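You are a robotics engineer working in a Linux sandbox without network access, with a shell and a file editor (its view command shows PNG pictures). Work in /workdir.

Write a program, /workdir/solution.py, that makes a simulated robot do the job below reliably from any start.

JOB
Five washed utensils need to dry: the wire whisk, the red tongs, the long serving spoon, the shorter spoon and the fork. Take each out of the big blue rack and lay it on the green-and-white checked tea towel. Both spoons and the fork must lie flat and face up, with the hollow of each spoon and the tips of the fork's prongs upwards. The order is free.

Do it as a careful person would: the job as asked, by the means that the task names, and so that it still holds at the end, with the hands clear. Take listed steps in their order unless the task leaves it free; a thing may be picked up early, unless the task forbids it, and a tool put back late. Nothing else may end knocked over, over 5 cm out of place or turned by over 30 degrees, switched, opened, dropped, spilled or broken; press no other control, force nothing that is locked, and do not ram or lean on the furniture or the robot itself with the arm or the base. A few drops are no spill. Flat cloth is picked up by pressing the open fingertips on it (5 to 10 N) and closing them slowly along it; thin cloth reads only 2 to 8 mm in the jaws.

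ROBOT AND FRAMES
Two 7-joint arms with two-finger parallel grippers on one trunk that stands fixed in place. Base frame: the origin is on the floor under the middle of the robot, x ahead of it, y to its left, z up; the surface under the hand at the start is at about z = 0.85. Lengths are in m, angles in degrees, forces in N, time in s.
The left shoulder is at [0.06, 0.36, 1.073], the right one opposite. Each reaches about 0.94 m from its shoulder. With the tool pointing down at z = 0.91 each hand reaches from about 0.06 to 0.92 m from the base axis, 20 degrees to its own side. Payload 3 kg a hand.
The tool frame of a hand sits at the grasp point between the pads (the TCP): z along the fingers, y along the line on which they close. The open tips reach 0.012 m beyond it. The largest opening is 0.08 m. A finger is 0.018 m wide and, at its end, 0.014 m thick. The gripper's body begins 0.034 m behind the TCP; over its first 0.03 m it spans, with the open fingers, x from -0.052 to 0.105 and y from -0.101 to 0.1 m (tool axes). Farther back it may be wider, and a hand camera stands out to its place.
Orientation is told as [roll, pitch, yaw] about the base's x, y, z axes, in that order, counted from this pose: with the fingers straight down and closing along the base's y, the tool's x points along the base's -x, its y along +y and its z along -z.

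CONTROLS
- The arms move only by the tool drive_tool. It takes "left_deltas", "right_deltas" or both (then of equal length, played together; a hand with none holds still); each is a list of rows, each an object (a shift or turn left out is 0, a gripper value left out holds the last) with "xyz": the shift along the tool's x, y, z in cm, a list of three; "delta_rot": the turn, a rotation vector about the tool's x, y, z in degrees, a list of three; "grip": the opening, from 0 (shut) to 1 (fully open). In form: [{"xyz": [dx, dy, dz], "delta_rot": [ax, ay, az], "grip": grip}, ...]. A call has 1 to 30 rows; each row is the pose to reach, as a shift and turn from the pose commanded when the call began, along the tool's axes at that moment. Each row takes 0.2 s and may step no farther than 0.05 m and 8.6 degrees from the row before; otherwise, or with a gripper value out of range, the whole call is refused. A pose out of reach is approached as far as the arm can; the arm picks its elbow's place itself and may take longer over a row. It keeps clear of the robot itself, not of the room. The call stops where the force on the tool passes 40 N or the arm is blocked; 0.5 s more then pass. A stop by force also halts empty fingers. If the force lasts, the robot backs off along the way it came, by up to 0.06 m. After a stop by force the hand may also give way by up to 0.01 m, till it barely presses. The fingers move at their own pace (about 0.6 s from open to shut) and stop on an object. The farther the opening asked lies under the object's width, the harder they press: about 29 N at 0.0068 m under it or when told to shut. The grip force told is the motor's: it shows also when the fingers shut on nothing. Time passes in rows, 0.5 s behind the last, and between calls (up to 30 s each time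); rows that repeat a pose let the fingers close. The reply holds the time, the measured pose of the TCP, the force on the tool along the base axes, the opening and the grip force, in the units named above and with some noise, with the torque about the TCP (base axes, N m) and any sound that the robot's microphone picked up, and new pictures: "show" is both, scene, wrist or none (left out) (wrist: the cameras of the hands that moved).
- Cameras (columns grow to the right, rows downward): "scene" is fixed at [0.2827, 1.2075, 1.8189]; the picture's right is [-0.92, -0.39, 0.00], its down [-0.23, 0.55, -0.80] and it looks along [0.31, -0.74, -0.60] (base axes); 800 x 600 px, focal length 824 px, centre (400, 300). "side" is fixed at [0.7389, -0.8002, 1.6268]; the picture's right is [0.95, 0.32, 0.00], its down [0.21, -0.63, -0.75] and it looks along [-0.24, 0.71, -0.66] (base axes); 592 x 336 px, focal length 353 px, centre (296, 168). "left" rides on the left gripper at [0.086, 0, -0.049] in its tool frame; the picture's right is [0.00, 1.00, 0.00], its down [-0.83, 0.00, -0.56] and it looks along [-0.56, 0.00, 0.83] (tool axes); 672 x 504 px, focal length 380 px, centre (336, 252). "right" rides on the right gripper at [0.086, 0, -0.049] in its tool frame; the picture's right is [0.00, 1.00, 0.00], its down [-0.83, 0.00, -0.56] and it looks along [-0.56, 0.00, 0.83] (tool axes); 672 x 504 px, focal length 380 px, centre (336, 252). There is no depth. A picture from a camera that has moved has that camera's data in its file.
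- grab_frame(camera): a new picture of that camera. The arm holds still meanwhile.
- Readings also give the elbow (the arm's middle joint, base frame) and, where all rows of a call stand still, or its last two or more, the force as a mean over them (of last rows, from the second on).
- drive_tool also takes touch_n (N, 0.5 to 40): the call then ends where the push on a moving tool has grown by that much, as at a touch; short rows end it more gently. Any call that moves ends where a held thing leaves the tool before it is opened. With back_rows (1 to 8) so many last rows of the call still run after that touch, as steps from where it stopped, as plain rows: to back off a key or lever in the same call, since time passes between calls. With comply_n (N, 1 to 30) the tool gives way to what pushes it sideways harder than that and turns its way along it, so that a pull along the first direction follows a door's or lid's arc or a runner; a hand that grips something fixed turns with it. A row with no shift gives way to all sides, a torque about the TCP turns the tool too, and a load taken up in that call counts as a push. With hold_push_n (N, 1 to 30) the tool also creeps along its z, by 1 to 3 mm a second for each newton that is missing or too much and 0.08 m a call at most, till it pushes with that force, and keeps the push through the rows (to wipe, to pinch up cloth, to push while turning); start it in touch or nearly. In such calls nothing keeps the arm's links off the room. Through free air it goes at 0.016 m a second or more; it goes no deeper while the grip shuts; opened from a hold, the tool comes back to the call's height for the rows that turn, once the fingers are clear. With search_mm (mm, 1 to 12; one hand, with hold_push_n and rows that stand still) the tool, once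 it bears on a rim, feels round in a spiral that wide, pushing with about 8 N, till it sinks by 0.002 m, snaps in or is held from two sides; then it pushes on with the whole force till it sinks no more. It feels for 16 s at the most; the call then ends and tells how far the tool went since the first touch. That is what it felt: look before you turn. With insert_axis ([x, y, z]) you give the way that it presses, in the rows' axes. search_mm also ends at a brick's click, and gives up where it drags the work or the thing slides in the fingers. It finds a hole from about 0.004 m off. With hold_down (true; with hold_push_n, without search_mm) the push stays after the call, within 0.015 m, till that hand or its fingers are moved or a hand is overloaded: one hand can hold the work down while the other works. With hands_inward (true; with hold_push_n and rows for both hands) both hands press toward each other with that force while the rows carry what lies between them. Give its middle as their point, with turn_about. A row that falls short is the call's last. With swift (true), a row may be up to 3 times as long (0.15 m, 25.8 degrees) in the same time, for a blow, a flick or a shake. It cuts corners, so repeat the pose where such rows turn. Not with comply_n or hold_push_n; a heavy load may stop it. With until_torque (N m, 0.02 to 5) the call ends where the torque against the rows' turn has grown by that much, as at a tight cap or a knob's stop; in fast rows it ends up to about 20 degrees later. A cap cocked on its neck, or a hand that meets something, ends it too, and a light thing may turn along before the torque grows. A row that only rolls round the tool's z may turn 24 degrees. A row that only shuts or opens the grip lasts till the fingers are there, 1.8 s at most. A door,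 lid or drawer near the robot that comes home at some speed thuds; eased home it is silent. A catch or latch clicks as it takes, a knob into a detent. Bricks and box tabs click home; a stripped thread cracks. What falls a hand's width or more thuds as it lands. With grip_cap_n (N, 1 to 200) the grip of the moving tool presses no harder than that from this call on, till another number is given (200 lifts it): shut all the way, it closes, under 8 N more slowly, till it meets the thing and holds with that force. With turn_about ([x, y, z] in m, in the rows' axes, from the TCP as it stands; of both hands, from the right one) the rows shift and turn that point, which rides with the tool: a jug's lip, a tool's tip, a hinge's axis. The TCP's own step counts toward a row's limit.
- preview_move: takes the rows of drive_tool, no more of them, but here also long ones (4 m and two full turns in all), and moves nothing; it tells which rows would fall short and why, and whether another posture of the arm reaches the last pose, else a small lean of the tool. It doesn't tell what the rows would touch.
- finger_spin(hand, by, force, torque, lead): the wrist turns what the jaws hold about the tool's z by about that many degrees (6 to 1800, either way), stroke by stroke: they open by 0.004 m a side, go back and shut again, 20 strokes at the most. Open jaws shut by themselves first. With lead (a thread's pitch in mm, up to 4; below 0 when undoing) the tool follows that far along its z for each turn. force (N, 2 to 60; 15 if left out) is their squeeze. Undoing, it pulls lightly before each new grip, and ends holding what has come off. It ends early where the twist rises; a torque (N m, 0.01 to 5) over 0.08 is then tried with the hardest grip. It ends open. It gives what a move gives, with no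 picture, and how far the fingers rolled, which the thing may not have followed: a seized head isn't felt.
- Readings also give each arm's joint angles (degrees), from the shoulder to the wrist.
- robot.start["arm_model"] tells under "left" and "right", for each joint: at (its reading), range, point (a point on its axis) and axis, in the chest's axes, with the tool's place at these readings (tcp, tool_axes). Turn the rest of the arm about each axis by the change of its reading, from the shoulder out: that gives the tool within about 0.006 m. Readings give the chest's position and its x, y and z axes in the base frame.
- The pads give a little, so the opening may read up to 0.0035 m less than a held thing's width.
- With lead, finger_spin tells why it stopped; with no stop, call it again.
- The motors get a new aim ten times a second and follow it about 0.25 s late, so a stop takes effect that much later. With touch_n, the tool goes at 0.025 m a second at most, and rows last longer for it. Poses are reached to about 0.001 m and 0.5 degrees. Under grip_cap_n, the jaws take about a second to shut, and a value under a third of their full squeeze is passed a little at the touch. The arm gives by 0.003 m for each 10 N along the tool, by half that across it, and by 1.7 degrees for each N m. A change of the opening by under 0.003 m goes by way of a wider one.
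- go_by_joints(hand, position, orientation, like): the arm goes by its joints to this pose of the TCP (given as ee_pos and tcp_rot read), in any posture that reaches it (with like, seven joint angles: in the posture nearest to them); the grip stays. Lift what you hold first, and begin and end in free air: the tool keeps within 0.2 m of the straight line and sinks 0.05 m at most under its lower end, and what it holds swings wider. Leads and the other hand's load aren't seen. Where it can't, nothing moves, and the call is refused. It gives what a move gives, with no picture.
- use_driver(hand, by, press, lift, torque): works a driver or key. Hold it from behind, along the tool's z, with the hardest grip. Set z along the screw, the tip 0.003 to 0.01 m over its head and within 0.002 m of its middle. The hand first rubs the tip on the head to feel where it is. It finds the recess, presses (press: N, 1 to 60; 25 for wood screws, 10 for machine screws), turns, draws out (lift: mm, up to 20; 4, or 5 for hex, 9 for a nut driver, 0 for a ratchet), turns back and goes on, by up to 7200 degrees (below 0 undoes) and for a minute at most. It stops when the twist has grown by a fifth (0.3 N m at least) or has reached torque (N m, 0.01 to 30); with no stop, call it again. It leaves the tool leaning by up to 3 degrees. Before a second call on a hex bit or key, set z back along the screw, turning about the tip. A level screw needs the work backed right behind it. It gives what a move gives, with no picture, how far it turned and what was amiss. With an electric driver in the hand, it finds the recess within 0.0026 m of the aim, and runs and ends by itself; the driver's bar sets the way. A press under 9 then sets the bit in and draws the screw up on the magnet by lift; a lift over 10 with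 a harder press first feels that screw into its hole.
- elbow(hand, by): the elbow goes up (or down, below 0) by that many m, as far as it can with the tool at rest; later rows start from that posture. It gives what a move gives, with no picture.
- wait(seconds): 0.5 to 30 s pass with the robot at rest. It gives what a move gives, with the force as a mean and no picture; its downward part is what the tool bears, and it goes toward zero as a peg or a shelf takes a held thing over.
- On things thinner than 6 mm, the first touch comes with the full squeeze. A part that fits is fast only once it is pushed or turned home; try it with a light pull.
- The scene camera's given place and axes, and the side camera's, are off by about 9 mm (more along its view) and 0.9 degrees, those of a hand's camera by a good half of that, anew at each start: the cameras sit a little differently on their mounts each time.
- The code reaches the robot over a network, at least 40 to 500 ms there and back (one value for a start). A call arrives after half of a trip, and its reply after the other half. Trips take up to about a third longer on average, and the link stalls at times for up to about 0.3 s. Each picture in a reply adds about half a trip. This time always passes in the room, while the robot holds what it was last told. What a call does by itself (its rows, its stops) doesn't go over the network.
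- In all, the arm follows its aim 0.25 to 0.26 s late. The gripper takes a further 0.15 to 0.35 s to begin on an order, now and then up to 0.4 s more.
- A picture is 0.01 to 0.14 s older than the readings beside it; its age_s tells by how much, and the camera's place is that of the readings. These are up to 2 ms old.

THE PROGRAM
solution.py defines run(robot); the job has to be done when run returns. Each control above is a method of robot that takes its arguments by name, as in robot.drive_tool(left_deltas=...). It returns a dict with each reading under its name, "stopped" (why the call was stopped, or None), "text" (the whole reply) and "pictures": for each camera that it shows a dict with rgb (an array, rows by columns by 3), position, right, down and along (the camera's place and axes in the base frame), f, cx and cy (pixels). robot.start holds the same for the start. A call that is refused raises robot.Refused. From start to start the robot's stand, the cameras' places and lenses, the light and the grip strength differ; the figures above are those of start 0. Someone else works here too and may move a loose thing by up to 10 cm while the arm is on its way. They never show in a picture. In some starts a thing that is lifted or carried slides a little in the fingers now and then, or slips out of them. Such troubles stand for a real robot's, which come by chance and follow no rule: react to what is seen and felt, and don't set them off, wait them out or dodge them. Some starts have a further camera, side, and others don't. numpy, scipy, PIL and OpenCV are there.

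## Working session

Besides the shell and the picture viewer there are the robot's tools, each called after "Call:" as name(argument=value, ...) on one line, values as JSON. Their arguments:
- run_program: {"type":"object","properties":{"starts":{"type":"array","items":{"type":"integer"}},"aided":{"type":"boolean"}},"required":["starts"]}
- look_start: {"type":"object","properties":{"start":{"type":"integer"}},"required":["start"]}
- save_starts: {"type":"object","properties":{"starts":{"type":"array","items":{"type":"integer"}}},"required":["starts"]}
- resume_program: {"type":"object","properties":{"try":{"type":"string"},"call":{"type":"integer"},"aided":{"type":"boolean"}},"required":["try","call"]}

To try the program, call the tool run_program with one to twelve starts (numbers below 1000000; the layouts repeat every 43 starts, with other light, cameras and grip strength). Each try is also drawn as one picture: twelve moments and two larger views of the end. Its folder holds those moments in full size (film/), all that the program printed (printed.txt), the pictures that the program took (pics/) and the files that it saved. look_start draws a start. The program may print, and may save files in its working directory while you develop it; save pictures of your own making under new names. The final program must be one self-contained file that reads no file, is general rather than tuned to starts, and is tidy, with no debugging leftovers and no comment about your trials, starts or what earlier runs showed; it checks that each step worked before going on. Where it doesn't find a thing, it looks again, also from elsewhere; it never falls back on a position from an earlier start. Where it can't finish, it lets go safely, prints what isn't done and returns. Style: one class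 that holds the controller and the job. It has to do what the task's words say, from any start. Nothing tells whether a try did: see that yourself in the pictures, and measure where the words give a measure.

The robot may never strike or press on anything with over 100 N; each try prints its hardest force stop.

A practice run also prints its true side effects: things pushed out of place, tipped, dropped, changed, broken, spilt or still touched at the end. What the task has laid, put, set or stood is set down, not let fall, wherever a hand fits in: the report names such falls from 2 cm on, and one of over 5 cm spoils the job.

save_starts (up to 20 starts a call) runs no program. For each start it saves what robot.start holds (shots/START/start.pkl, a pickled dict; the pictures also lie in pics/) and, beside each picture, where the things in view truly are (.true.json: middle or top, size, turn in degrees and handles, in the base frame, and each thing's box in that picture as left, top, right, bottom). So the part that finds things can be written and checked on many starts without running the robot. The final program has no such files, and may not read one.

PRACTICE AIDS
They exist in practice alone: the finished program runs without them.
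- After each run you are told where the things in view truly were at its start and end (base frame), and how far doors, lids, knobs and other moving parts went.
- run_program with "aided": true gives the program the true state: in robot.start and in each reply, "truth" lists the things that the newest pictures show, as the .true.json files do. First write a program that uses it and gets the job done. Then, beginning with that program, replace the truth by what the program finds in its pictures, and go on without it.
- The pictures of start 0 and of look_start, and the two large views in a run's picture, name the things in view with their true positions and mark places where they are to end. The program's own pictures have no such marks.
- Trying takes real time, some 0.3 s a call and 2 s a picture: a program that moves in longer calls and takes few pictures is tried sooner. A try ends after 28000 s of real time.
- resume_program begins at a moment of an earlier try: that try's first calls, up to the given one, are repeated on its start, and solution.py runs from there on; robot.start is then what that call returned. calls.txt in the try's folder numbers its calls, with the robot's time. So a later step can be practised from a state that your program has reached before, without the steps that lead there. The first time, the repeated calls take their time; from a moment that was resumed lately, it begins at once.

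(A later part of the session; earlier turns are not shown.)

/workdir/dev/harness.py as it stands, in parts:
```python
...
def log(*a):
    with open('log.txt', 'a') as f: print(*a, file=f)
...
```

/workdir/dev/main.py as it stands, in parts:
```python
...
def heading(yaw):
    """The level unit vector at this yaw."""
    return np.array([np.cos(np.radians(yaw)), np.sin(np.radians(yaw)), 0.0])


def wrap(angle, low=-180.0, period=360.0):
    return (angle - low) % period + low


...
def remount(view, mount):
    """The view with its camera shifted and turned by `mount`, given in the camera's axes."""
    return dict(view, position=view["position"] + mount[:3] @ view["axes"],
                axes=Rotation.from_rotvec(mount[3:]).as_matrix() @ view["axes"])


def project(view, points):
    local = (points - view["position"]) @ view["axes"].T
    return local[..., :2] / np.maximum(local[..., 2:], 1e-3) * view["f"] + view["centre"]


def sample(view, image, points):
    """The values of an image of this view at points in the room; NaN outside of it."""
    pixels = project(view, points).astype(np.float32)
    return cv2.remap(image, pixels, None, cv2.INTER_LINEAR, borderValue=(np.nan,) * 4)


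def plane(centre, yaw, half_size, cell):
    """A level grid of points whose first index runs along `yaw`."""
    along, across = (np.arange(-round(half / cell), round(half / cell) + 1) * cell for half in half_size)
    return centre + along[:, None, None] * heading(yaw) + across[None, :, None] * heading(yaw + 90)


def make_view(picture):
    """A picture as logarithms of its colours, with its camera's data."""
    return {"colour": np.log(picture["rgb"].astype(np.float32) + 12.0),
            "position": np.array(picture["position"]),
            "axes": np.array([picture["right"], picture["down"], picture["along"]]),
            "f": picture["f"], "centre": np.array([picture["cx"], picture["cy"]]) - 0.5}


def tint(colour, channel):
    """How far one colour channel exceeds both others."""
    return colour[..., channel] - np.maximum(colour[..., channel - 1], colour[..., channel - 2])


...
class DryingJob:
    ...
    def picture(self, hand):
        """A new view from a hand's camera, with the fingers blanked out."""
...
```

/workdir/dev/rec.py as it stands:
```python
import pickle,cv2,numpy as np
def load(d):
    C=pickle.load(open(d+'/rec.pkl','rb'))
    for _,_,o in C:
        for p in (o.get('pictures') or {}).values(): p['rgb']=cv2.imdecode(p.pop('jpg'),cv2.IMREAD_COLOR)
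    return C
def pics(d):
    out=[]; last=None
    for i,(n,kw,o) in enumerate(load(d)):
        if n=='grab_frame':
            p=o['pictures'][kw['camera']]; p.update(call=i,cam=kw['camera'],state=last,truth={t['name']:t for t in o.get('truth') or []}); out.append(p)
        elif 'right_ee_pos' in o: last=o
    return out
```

View /workdir/dev/v.png

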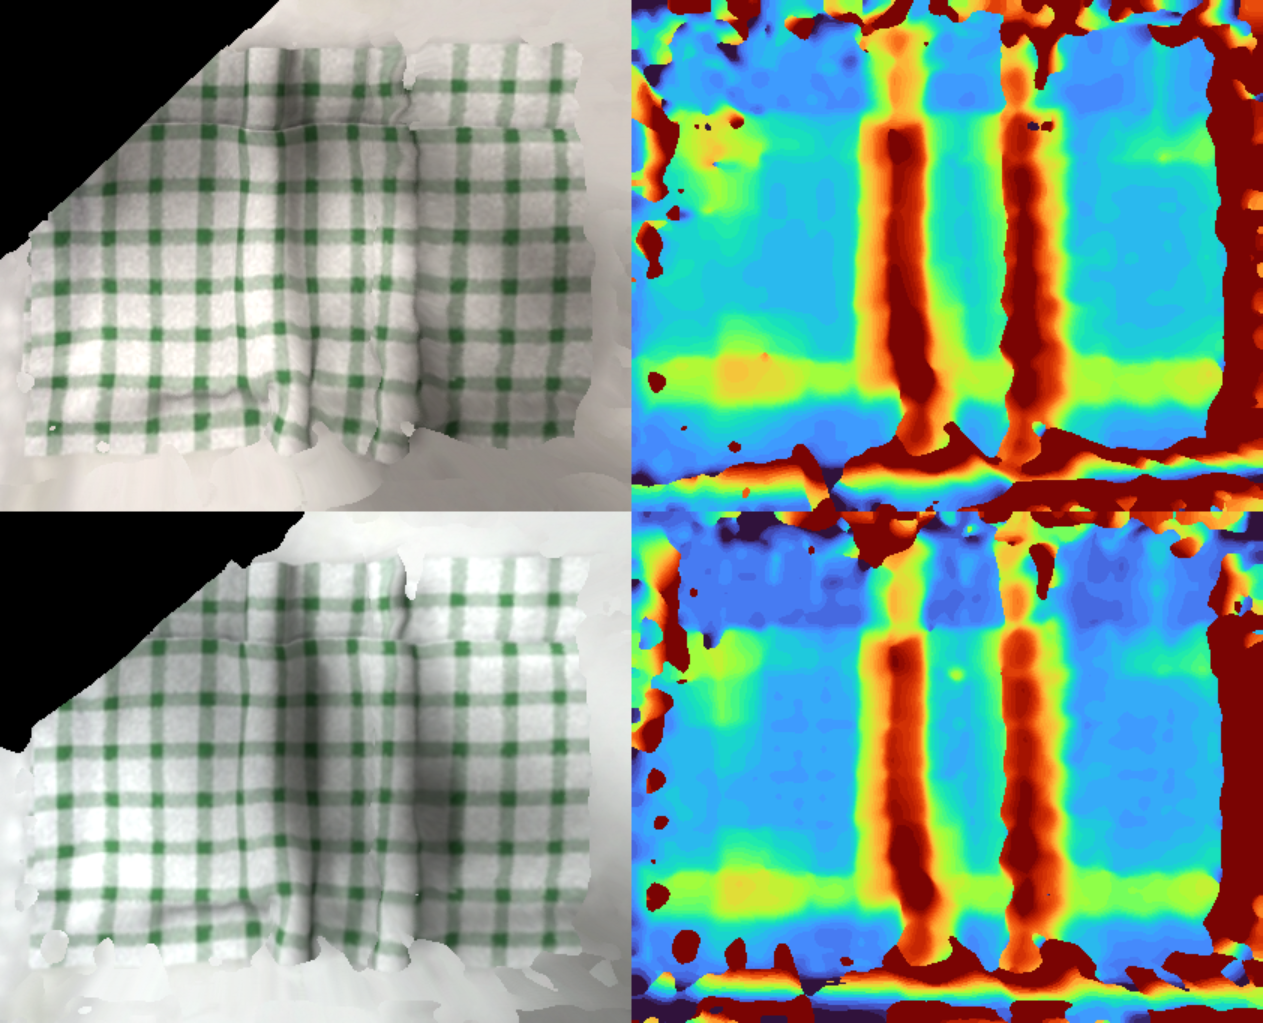

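View /workdir/dev/v2.png

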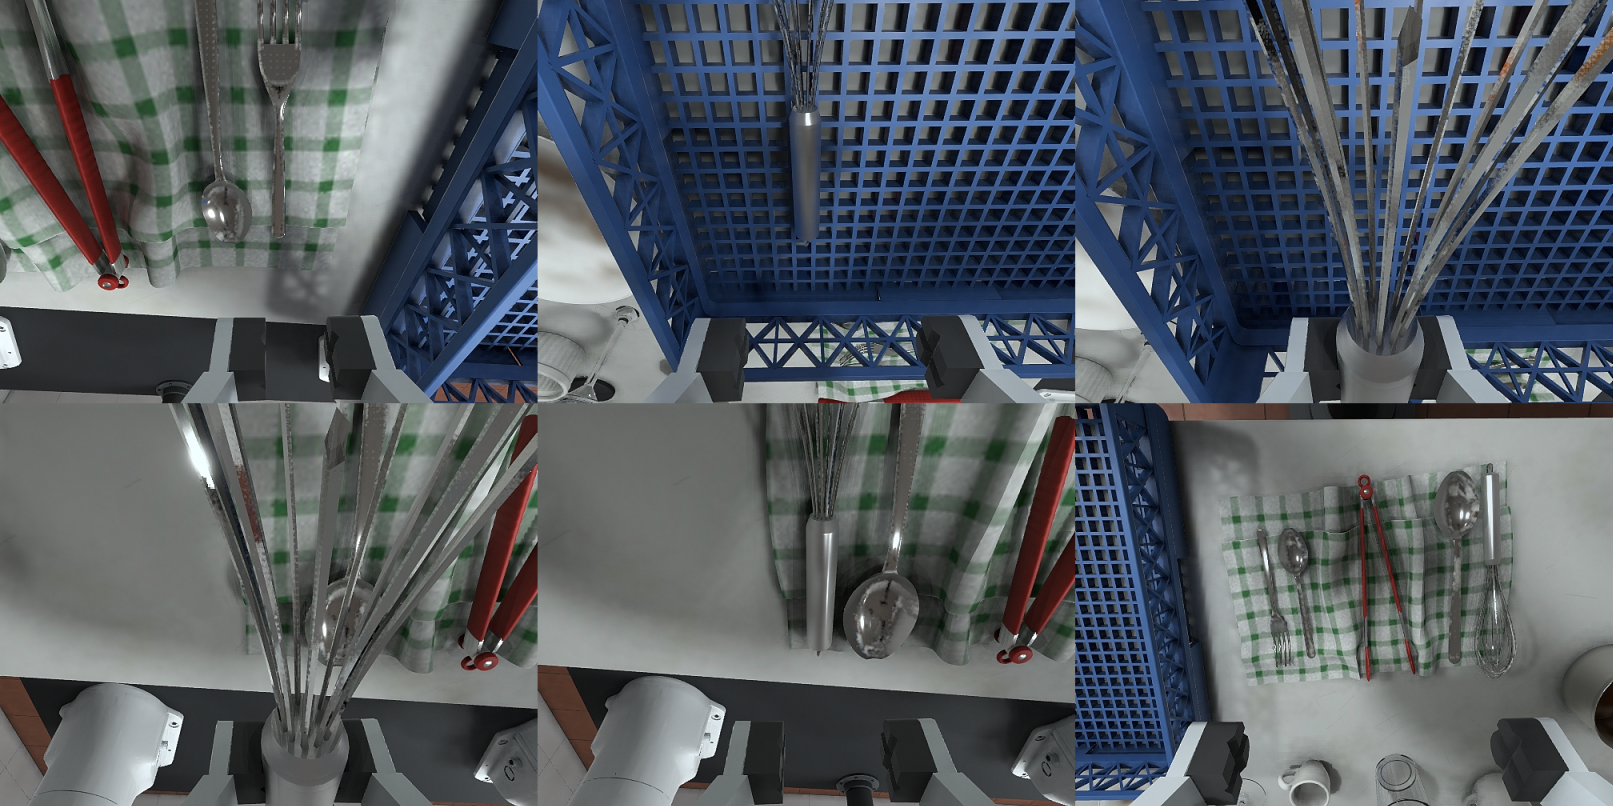

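```bash
cd /workdir
cat > dev/match.py <<'EOF'
from main import *

SHAPES = {
    "fork": [[(-96, 0, 2, 3, 1, 1), (-90, 0, 2, 5, 1, 1), (-75, 0, 2, 4.7, 1, 1), (-20, 0, 9, 3.6, 1, 1),
              (5, 0, 11, 2.8, 1, 1), (15, 0, 11, 2.5, 1, 1), (25, 0, 9, 6.5, 1, 1), (35, 0, 7, 11, 1, 1),
              (48, 0, 3, 12, 1, 1), (52, 0, 2, 12, 1, 0.4), (62, 0, 1, 12, 1, 0.4), (80, 0, 7, 12, 1, 0.4),
              (97, 0, 20, 11, 1, 0.3)]],
    "spoon": [[(-94, 0, 2, 3, 1, 1), (-88, 0, 2, 6, 1, 1), (-70, 0, 2, 5.7, 1, 1), (-10, 0, 12.5, 3.8, 1, 1),
               (20, 0, 17, 2.8, 1, 1), (34, 0, 16, 3.5, 1, 1), (40, 0, 15, 11, 1, 1), (50, 0, 13, 17, 2, 1),
               (64, 0, 12, 19.5, 2, 1), (78, 0, 11, 17, 2, 1), (88, 0, 11, 11, 1, 1), (94, 0, 11, 3, 1, 1)]],
    "serving spoon": [[(-134, 0, 2, 3, 1, 1), (-125, 0, 2, 8.3, 1, 1), (-100, 0, 2.5, 8, 1, 1), (-20, 0, 14, 6, 1, 1),
                       (32, 0, 21, 4.2, 1, 1), (53, 0, 19.5, 5, 1, 1), (60, 0, 19, 15, 2, 1), (72, 0, 18, 24, 2, 1),
                       (94, 0, 16, 28.5, 2, 1), (112, 0, 15, 24, 2, 1), (126, 0, 14, 14, 2, 1), (134, 0, 14, 3, 1, 1)]],
    "whisk": [[(-135, 0, 11, 10, 10, 1), (-22, 0, 17, 10.5, 10.5, 1), (-18, 0, 17, 5, 5, 1), (20, 0, 20, 10, 10, 0.7),
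               (60, 0, 23, 20, 20, 0.4), (100, 0, 26, 26, 26, 0.3), (130, 0, 28, 18, 18, 0.3), (144, 0, 29, 4, 4, 0.3)]],
    "tongs": [[(-108, 7.5 * side, 12, 2.5, 10, 1), (31, 24 * side, 14, 2.5, 9, 1), (35, 24.5 * side, 14, 2, 8, 0),
               (72, 28 * side, 15, 2, 8, 0), (78, 29 * side, 15, 3, 10, 1), (108, 31.5 * side, 15, 3, 15, 1),
               (129, 33 * side, 15, 2, 6, 1)] for side in (-1, 1)] + [[(-138, 0, 12, 6, 4, 1), (-120, 0, 15, 9, 9, 1)]],
}


def sections(name):
    rows = []
    for strand in map(np.array, SHAPES[name]):
        along = np.arange(strand[0, 0], strand[-1, 0], 2.5)
        rows.append(np.column_stack([np.interp(along, strand[:, 0], column) for column in strand.T]))
    return np.vstack(rows) * ([0.001] * 5 + [1])


def likeness(colour, name):
    if name == "tongs":
        return np.clip(tint(colour, 0) / 0.3 - 0.5, 0, 1)
    return np.clip(1.3 - np.maximum(np.maximum(tint(colour, 2) / 0.2, tint(colour, 1) / 0.1), tint(colour, 0) / 0.5), 0, 1)


def frames(poses):
    return Rotation.from_euler("ZYX", poses[..., 3:], degrees=True).as_matrix()

EDGE=0.7
def agreement(view, image, shape, poses, band):
    axes = frames(poses)
    middle = poses[:, None, :3] + shape[:, :3] @ axes.transpose(0, 2, 1)
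    normal = np.cross(axes[:, None, :, 0], middle - view["position"])
    normal /= np.linalg.norm(normal, axis=2, keepdims=True)
    extent = np.linalg.norm(normal @ axes[:, :, 1:] * shape[:, 3:5], axis=2, keepdims=True)
    centre = project(view, middle)
    rim = project(view, middle + normal * extent) - centre
    size = np.linalg.norm(rim, axis=2, keepdims=True)
    inner, outer = np.maximum(1 - band / size, 0), 1 + band / size
    spots = np.array([centre + share * rim for share in (-outer, -inner, 0, inner, outer)], np.float32)
    values = cv2.remap(image, spots.reshape(-1, len(shape), 2), None, cv2.INTER_LINEAR, borderValue=(np.nan,) * 4)
    values = values.reshape(5, len(poses), len(shape), 4)
    step = np.linalg.norm(values[[0, 4], ..., :3] - values[[1, 3], ..., :3], axis=3)
    alike = values[1:4, ..., 3].mean(0) - values[[0, 4], ..., 3].mean(0)
    return EDGE * (step / (step + 0.3)).mean(0) + alike * shape[:, 5]


def refine(views, name, pose, spread):
    shape = sections(name)
    images = [np.dstack([view["colour"], likeness(view["colour"], name)]) for view in views]
    random = np.random.default_rng(0)
    own = np.zeros(6); spread=np.array(spread,float)
    for band in (5, 4, 3, 2.5, 2, 1.5, 1.5, 1.5, 1.5, 1.5):
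        steps = random.normal(size=(200, 6)) * spread
        steps[0] = 0
        poses = pose + np.hstack([steps[:, :3] @ np.array([heading(pose[3]), heading(pose[3] + 90), [0, 0, 1]]), steps[:, 3:]])
        marks = np.hstack([agreement(view, image, shape, poses, band) for view, image in zip(views, images)])
        scores = np.nansum(marks, axis=1) / (np.isfinite(marks).sum(axis=1) + 5)
        best = np.argsort(-scores)[:12]
        pose = poses[best[0]]
        spread = 0.5 * spread + 0.5 * steps[best].std(axis=0)
    return pose, scores[best[0]]


def candidates(view, name, centre, half, yaws, count=4):
    cell = 0.002
    shape = sections(name)
    across = np.abs(np.arange(-22, 23) * cell - shape[:, 1:2]) - shape[:, 3:4]
    rows = np.round(shape[:, 0] / cell).astype(int) + 75
    body, band, rim = np.zeros((3, 151, 45), np.float32)
    for target, weight in ((body, (across < 0) * shape[:, 5:]), (band, (across > 0.001) * (across < 0.007) * shape[:, 5:]), (rim, np.abs(across) < 0.0015)):
        np.add.at(target, rows, weight / np.maximum(weight.sum(axis=1, keepdims=True), 1) * (shape[:, 5:] if target is not rim else 1) / len(shape))
    colour = cv2.GaussianBlur(view["colour"], (0, 0), 0.6)
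    image = np.dstack([colour, likeness(colour, name)])
    found = []
    for yaw in yaws:
        grid = plane(centre + [0, 0, shape[:, 2].mean()], yaw, (half + 0.15, half + 0.044), cell)
        flat = sample(view, image, grid)
        step = np.nan_to_num(np.linalg.norm(np.gradient(flat[..., :3], axis=1), axis=2))
        alike = np.nan_to_num(flat[..., 3], nan=0.5)
        score = cv2.matchTemplate(alike, body - band, cv2.TM_CCORR) + EDGE * cv2.matchTemplate(step / (step + 0.15), rim, cv2.TM_CCORR)
        for _ in range(2):
            i, j = np.unravel_index(np.argmax(score), score.shape)
            found.append((score[i, j], np.array([*grid[i + 75, j + 22, :2], centre[2], yaw, 0, 0])))
            score[max(i - 30, 0):i + 30, max(j - 8, 0):j + 8] = -1
    chosen = []
    for score, pose in sorted(found, key=lambda item: -item[0]):
        if len(chosen) < count and all(np.linalg.norm(pose[:2] - other[:2]) > 0.025 or abs(wrap(pose[3] - other[3])) > 20 for _, other in chosen):
            chosen.append((score, pose))
    return chosen


def draw(view, name, pose, im, col=(0,255,255)):
    shape=sections(name); A=frames(pose); mid=pose[:3]+shape[:,:3]@A.T
    n=np.cross(A[:,0],mid-view['position']); n/=np.linalg.norm(n,axis=1,keepdims=True)
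    e=np.linalg.norm(n@A[:,1:]*shape[:,3:5],axis=1,keepdims=True); k=im.shape[1]/view['colour'].shape[1]
    for sg in (-1,1):
        for p in (project(view,mid+sg*n*e)+0.5)*k:
            if abs(p).max()<5000: cv2.circle(im,(int(p[0]),int(p[1])),0 if k<1.5 else 1,col,-1)
EOF
cat > dev/t6.py <<'EOF'
import sys,time,pickle; sys.path.insert(0,'dev')
from rec import *; from match import *
def tp(T,n):
    t=T[n]; c=np.array(t['centre'][:2]); 
    if n=='tongs': c=c-0.018*heading(t['yaw']+90)[:2]
    return np.array([*c,0.863,t['yaw'],0,0])
d=sys.argv[1]; P=pics(d); m=np.load(d+'/mount.npy'); V=[remount(make_view(p),m) for p in P]
T=P[6]['truth']; print(T['fork'])
rk=np.array([*T['blue cup rack']['centre'][:2],0.863])
for n in SHAPES:
    t0=time.time(); C=candidates(V[6],n,rk,0.26,np.arange(0,360,4)); t1=time.time(); tr=tp(T,n)
    print(n,round(t1-t0,1))
    for s,p in C:
        q,sc=refine([V[6]],n,p,[0.005,0.002,0,2,0,0])
        print('   %.2f'%s,((p-tr)[:2]*1000).round(),wrap(p[3]-tr[3]).round(),'-> %.2f'%sc,((q-tr)[:2]*1000).round(1),wrap(q[3]-tr[3]).round(1))
    print(round(time.time()-t1,1))
EOF
python3 dev/t6.py runs/008_start3
```

```text
{'name': 'fork', 'centre': [0.4, -0.28, 0.874], 'size': [0.195, 0.025, 0.022], 'yaw': -90.0, 'tilt': 0, 'foot_top_z': [0.863, 0.885], 'handles': [[0.4, -0.253, 0.87]]}
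fork 1.4
   0.90 [-90.  38.] -178.0 -> 0.81 [-86.9  22.6] 177.4
   0.87 [-90. -64.] -2.0 -> 0.80 [-88.  -61.2] 1.6
   0.87 [-88. -34.] 2.0 -> 0.79 [-86.2 -28. ] 3.8
   0.83 [-88.  28.] 2.0 -> 0.82 [-86.9  26.2] 4.1
0.3
spoon 1.3
   0.96 [-156.  -24.] 2.0 -> 0.83 [-155.   -23.6] 4.7
   0.94 [-156.  -16.] 178.0 -> 0.85 [-155.1   -0.9] 175.9
   0.90 [-158.   26.] -178.0 -> 0.86 [-155.8   35.4] 176.8
   0.88 [-156.   38.] 2.0 -> 0.83 [-155.8   30.3] 5.3
0.2
serving spoon 1.2
   0.84 [-227.   -6.] 2.0 -> 0.74 [-224.3  -21. ] 6.0
   0.83 [-226.  -24.] 178.0 -> 0.76 [-223.9  -22. ] 176.6
   0.80 [-227.   56.] 2.0 -> 0.73 [-225.9   56.7] 4.9
   0.76 [-227.  -94.] 178.0 -> 0.73 [-224.9  -95.7] 176.1
0.3
whisk 1.1
   0.66 [-134.  -14.] 2.0 -> 0.53 [-135.5  -13.9] -0.2
   0.61 [-1.  7.] 2.0 -> 0.60 [-3.  8.] -1.0
   0.58 [-140.   88.] -178.0 -> 0.53 [-139.1   83.8] -176.8
   0.58 [-365.  -38.] 178.0 -> 0.52 [-360.9  -45. ] 179.4
0.3
tongs 1.1
   0.92 [4. 3.] -2.0 -> 1.18 [4.1 2.3] -0.2
   0.67 [-37.  -6.] -14.0 -> 0.74 [-35.8   0.7] -12.6
   0.65 [45.  5.] 14.0 -> 0.71 [43.9  4.5] 12.4
   0.64 [10. 51.] 166.0 -> 0.63 [ 9.6 50.7] 166.7
0.4
```

```bash
cd /workdir; cat > dev/t7.py <<'EOF'
import sys,time,pickle; sys.path.insert(0,'dev')
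from rec import *; from match import *
d=sys.argv[1]; P=pics(d); m=np.load(d+'/mount.npy'); V=[remount(make_view(p),m) for p in P]
rows=[]
for i in map(int,sys.argv[2:]):
    l=(likeness(V[i]['colour'],'fork')*255).astype(np.uint8)
    rows.append(np.hstack([P[i]['rgb'][:,:,::-1],np.dstack([l]*3)]))
cv2.imwrite('dev/v.png',cv2.resize(np.vstack(rows),None,fx=1.25,fy=1.25,interpolation=cv2.INTER_CUBIC))
EOF
python3 dev/t7.py runs/008_start3 6 8
```

```text
(no output)
```

View /workdir/dev/v.png

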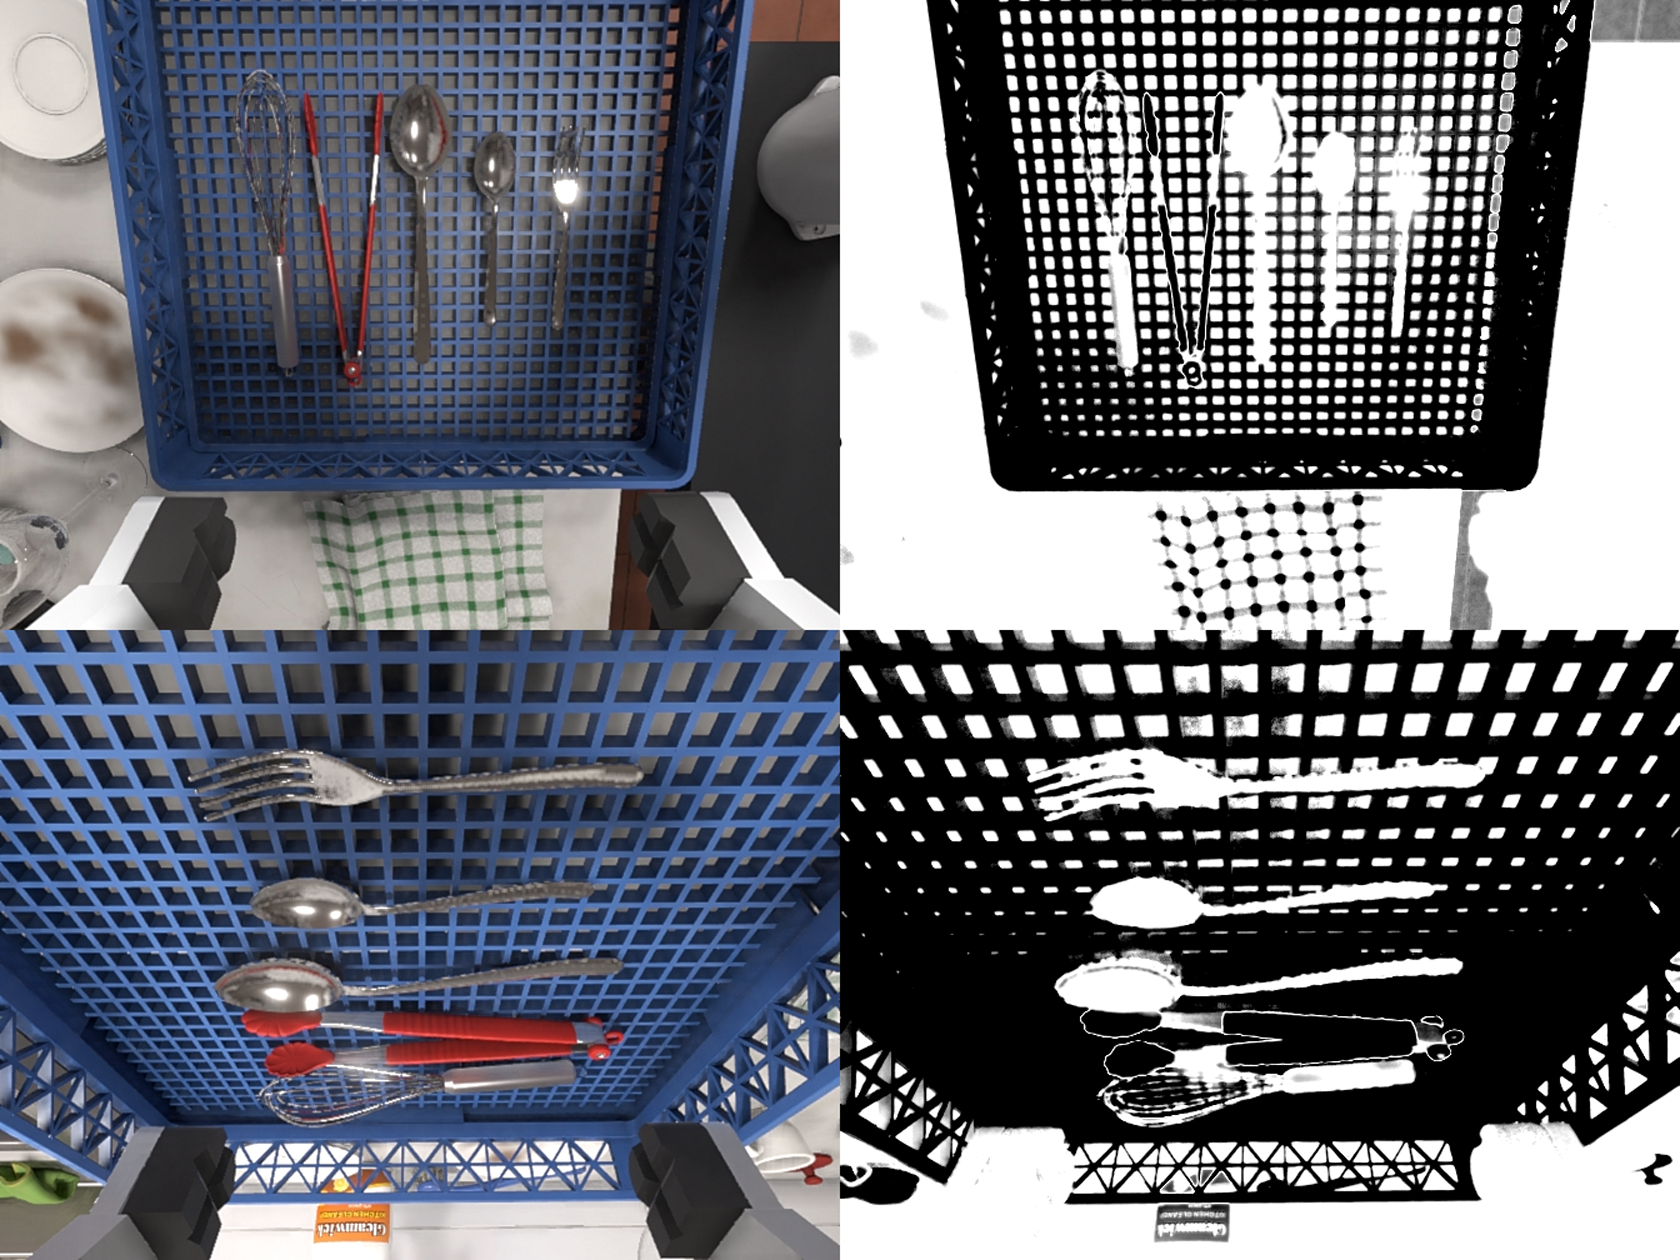

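```bash
cd /workdir; cat > dev/t8.py <<'EOF'
import sys,time,pickle; sys.path.insert(0,'dev')
from match import *
R=[]
for s in range(46):
    S=pickle.load(open(f'shots/{s}/start.pkl','rb')); row=[]
    for cam in ('left','right','scene'):
        c=make_view(S['pictures'][cam])['colour'].reshape(-1,3)
        ch=np.stack([c[:,0]-c[:,1],c[:,2]-c[:,1]],1); k=(np.abs(ch).max(1)<0.2)&(c[:,1]>4.4)&(c[:,1]<5.5)
        row+=list(np.median(ch[k],0))
    R.append(row)
R=np.array(R); print(R.mean(0).round(3),R.std(0).round(3),R.min(0).round(2),R.max(0).round(2),sep='\n')
P=pickle.load(open('runs/006_start4/pics.pkl','rb')); print(P[-1].keys(), P[-1]['truth'][0])
EOF
python3 dev/t8.py
```

```text
[-0.002 -0.019 -0.009 -0.005  0.    -0.004]
[0.03  0.027 0.026 0.023 0.023 0.022]
[-0.08 -0.07 -0.06 -0.06 -0.07 -0.04]
[0.1  0.03 0.07 0.05 0.05 0.04]
dict_keys(['position', 'right', 'down', 'along', 'f', 'cx', 'cy', 'age_s', 'rgb', 'tag', 'cam', 'truth', 'left_pose', 'right_pose', 'width']) {'name': 'whisk', 'centre': [0.457, 0.164, 0.878], 'size': [0.289, 0.056, 0.053], 'yaw': 6.0, 'tilt': 6, 'foot_top_z': [0.847, 0.909], 'handles': [[0.378, 0.155, 0.864]]}
```

```bash
cd /workdir; python3 - <<'EOF'
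import re
s=open('dev/main.py').read()
s=s.replace('''    """A picture as logarithms of its colours, with its camera's data."""
    return {"colour": np.log(picture["rgb"].astype(np.float32) + 12.0),
''','''    """A picture as white-balanced logarithms of its colours, with its camera's data."""
    colour = np.log(picture["rgb"].astype(np.float32) + 12.0)
    grey = colour[(np.ptp(colour, axis=2) < 0.18) & (colour[..., 1] > 4.0) & (colour[..., 1] < 5.5)]
    return {"colour": colour - (np.median(grey - grey[:, 1:2], axis=0) if len(grey) else 0.0),
''')
open('dev/main.py','w').write(s)
s=open('dev/match.py').read()
a=s.index('def likeness'); b=s.index('def frames')
s=s[:a]+'''def likeness(colour, name):
    if name == "tongs":
        return np.clip(tint(colour, 0) / 0.3 - 0.5, 0, 1)
    green = colour[..., 1] - (colour[..., 0] + colour[..., 2]) / 2
    return np.clip(1.15 - np.maximum(np.maximum(tint(colour, 2) / 0.3, green / 0.1), tint(colour, 0) / 0.5), 0, 1)

RAW=0.25
def unbroken(alike, length):
    alike = np.nan_to_num(alike, nan=1.0)
    return RAW * alike + (1 - RAW) * cv2.morphologyEx(alike, cv2.MORPH_OPEN, np.ones(length))


'''+s[b:]
s=s.replace('''    values = values.reshape(5,''','''    values[..., 3] = unbroken(values[..., 3], (1, 13))
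    values = values.reshape(5,''')
s=s.replace("alike = np.nan_to_num(flat[..., 3], nan=0.5)","alike = unbroken(flat[..., 3], (17, 1)) * np.isfinite(flat[..., 3])")
s=s.replace("EDGE=0.7","EDGE=0.5")
open('dev/match.py','w').write(s)
EOF
cat > dev/t6.py <<'EOF'
import sys,time,pickle; sys.path.insert(0,'dev')
from rec import *; from match import *
def tp(T,n):
    t=T[n]; c=np.array(t['centre'][:2]); 
    if n=='tongs': c=c-0.018*heading(t['yaw']+90)[:2]
    return np.array([*c,0.863,t['yaw'],0,0])
d=sys.argv[1]; P=pics(d); m=np.load(d+'/mount.npy'); V=[remount(make_view(p),m) for p in P]
T=P[6]['truth']
rk=np.array([*T['blue cup rack']['centre'][:2],0.863])
for n in SHAPES:
    t0=time.time(); C=candidates(V[6],n,rk,0.22,np.arange(0,360,4)); t1=time.time(); tr=tp(T,n)
    print(n,round(t1-t0,1))
    for s,p in C:
        q,sc=refine([V[6],V[8]],n,p,[0.005,0.002,0,2,0,0])
        print('   %.2f'%s,((p-tr)[:2]*1000).round(),wrap(p[3]-tr[3]).round(),'-> %.2f'%sc,((q-tr)[:2]*1000).round(1),wrap(q[3]-tr[3]).round(1))
EOF
python3 dev/t6.py runs/008_start3;python3 dev/t6.py runs/008_start26
```

```text
fork 1.3
   0.67 [-1. 25.] -2.0 -> 0.71 [0.3 2. ] 0.3
   0.61 [ 2. 95.] 178.0 -> 0.44 [-2.3 97.2] -176.0
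   0.59 [69.  4.] -2.0 -> 0.58 [73.5  0.8] 3.2
   0.58 [140.  44.] -178.0 -> 0.48 [138.4  43.2] -178.1
spoon 1.2
   0.76 [-71.  17.] -2.0 -> 0.77 [-71.3   5.8] -1.2
   0.65 [-1.  8.] -2.0 -> 0.87 [0.  0.3] 0.2
   0.63 [70. 38.] -178.0 -> 0.46 [67.5 26.8] -176.4
   0.62 [-69.  67.] -178.0 -> 0.39 [-66.6  64.3] 176.7
serving spoon 1.1
   0.73 [ 3. -4.] 2.0 -> 0.87 [0.2 0.5] 0.2
   0.61 [135.   7.] -2.0 -> 0.50 [133.7   2.2] -2.4
   0.58 [-138.   33.] 2.0 -> 0.44 [-139.4    7.7] 1.1
   0.55 [-137.   55.] -178.0 -> 0.46 [-137.3   47.9] 177.1
whisk 1.1
   0.63 [-137.   -2.] 2.0 -> 0.51 [-140.1   -4.6] 2.3
   0.57 [-1.  7.] 2.0 -> 0.66 [0.1 7. ] 1.1
   0.53 [-140.   86.] -178.0 -> 0.38 [-140.8   96.5] -176.4
   0.49 [ -6. 149.] -178.0 -> 0.48 [ -4.5 131.2] -177.1
tongs 1.2
   0.76 [4. 3.] -2.0 -> 0.82 [4.2 0.2] -0.1
   0.53 [-37.  -6.] -14.0 -> 0.52 [-36.1  -1.8] -12.4
   0.52 [12. 69.] 166.0 -> 0.46 [12.6 72.1] 166.2
   0.52 [45.  7.] 14.0 -> 0.50 [44.5 -1.2] 12.0
fork 1.2
   0.61 [278.  45.] 178.0 -> 0.41 [278.5  58.2] 179.4
   0.59 [ 1. 25.] -2.0 -> 0.69 [1.6 0.2] 0.4
   0.58 [140.  42.] -178.0 -> 0.44 [139.1  39.5] -176.8
   0.57 [71.  6.] -2.0 -> 0.59 [ 75.6 -12.8] 4.3
spoon 1.2
   0.68 [-67.  11.] -2.0 -> 0.67 [-70.5   2. ] -1.2
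   0.64 [208.  43.] 178.0 -> 0.50 [206.9   5.1] -178.3
   0.62 [71. -2.] 2.0 -> 0.59 [71.9  5.5] 2.3
   0.62 [3. 0.] -2.0 -> 0.75 [ 0.2 -0.4] 0.5
serving spoon 1.3
   0.71 [3. 6.] 2.0 -> 0.75 [-0.3 -1.5] 0.9
   0.60 [135.   7.] -2.0 -> 0.47 [134.2  13. ] -1.8
   0.56 [-222.  -74.] 178.0 -> 0.55 [-221.   -78.2] 177.2
   0.53 [ 1. 72.] -178.0 -> 0.38 [-0.9 61.3] -177.2
whisk 1.2
   0.60 [-137.   -2.] 2.0 -> 0.46 [-137.4  -14.4] 4.2
   0.57 [-1.  7.] 2.0 -> 0.60 [-0.6  7.7] 1.8
   0.50 [ -6. 149.] -178.0 -> 0.46 [ -5.1 127.3] -177.0
   0.50 [-138.   86.] -178.0 -> 0.37 [-138.8   92.2] -177.2
tongs 1.1
   0.75 [6. 4.] 2.0 -> 0.89 [5.  1.6] -0.2
   0.52 [45.  5.] 14.0 -> 0.52 [44.8  0.2] 12.2
   0.51 [-38. -16.] -14.0 -> 0.55 [-35.3   0.4] -12.3
   0.50 [-4. 69.] -166.0 -> 0.44 [-2.5 67.8] -166.4
```

```bash
cd /workdir; cat > dev/t7.py <<'EOF'
import sys,time,pickle; sys.path.insert(0,'dev')
from rec import *; from match import *
def tp(T,n):
    t=T[n]; c=np.array(t['centre'][:2]); 
    if n=='tongs': c=c-0.014*heading(t['yaw']+90)[:2]
    return np.array([*c,0.863,t['yaw'],0,0])
d=sys.argv[1]; P=pics(d); m=np.load(d+'/mount.npy'); V=[remount(make_view(p),m) for p in P]
rows=[]; T=P[6]['truth']; Q={}
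for n in SHAPES:
    Q[n],sc=refine(V[6:],n,tp(T,n),[0.005,0.002,0.002,2,1,0]); print(n,T[n]['centre'],T[n]['yaw'],((Q[n]-tp(T,n))*[1000,1000,1000,1,1,1]).round(1),sc)
for i in map(int,sys.argv[2:]):
    im=cv2.resize(np.clip(P[i]['rgb'][:,:,::-1]*1.3,0,255).astype(np.uint8),None,fx=2.4,fy=2.4,interpolation=cv2.INTER_CUBIC)
    for n in SHAPES: draw(V[i],n,Q[n],im)
    rows.append(im[:800])
cv2.imwrite('dev/v.png',np.vstack(rows))
EOF
python3 dev/t7.py runs/008_start3 11 13
```

```text
fork [0.4, -0.28, 0.874] -90.0 [ 0.6  0.6  0.8 -0.1 -0.8  0. ] 0.7514795698100412
spoon [0.47, -0.28, 0.872] -90.0 [ 0.6  1.8 -0.4  0.2  0.   0. ] 0.7985898694585626
serving spoon [0.54, -0.28, 0.874] -90.0 [ 0.7  1.4  0.1  0.  -0.7  0. ] 0.8419465164454475
whisk [0.68, -0.28, 0.89] -90.0 [-0.3  5.9  1.4  0.6 -1.1  0. ] 0.6731008365990592
tongs [0.625, -0.275, 0.878] -90.0 [-0.3  0.9  3.   0.1  1.2  0. ] 0.9076947919169805
```

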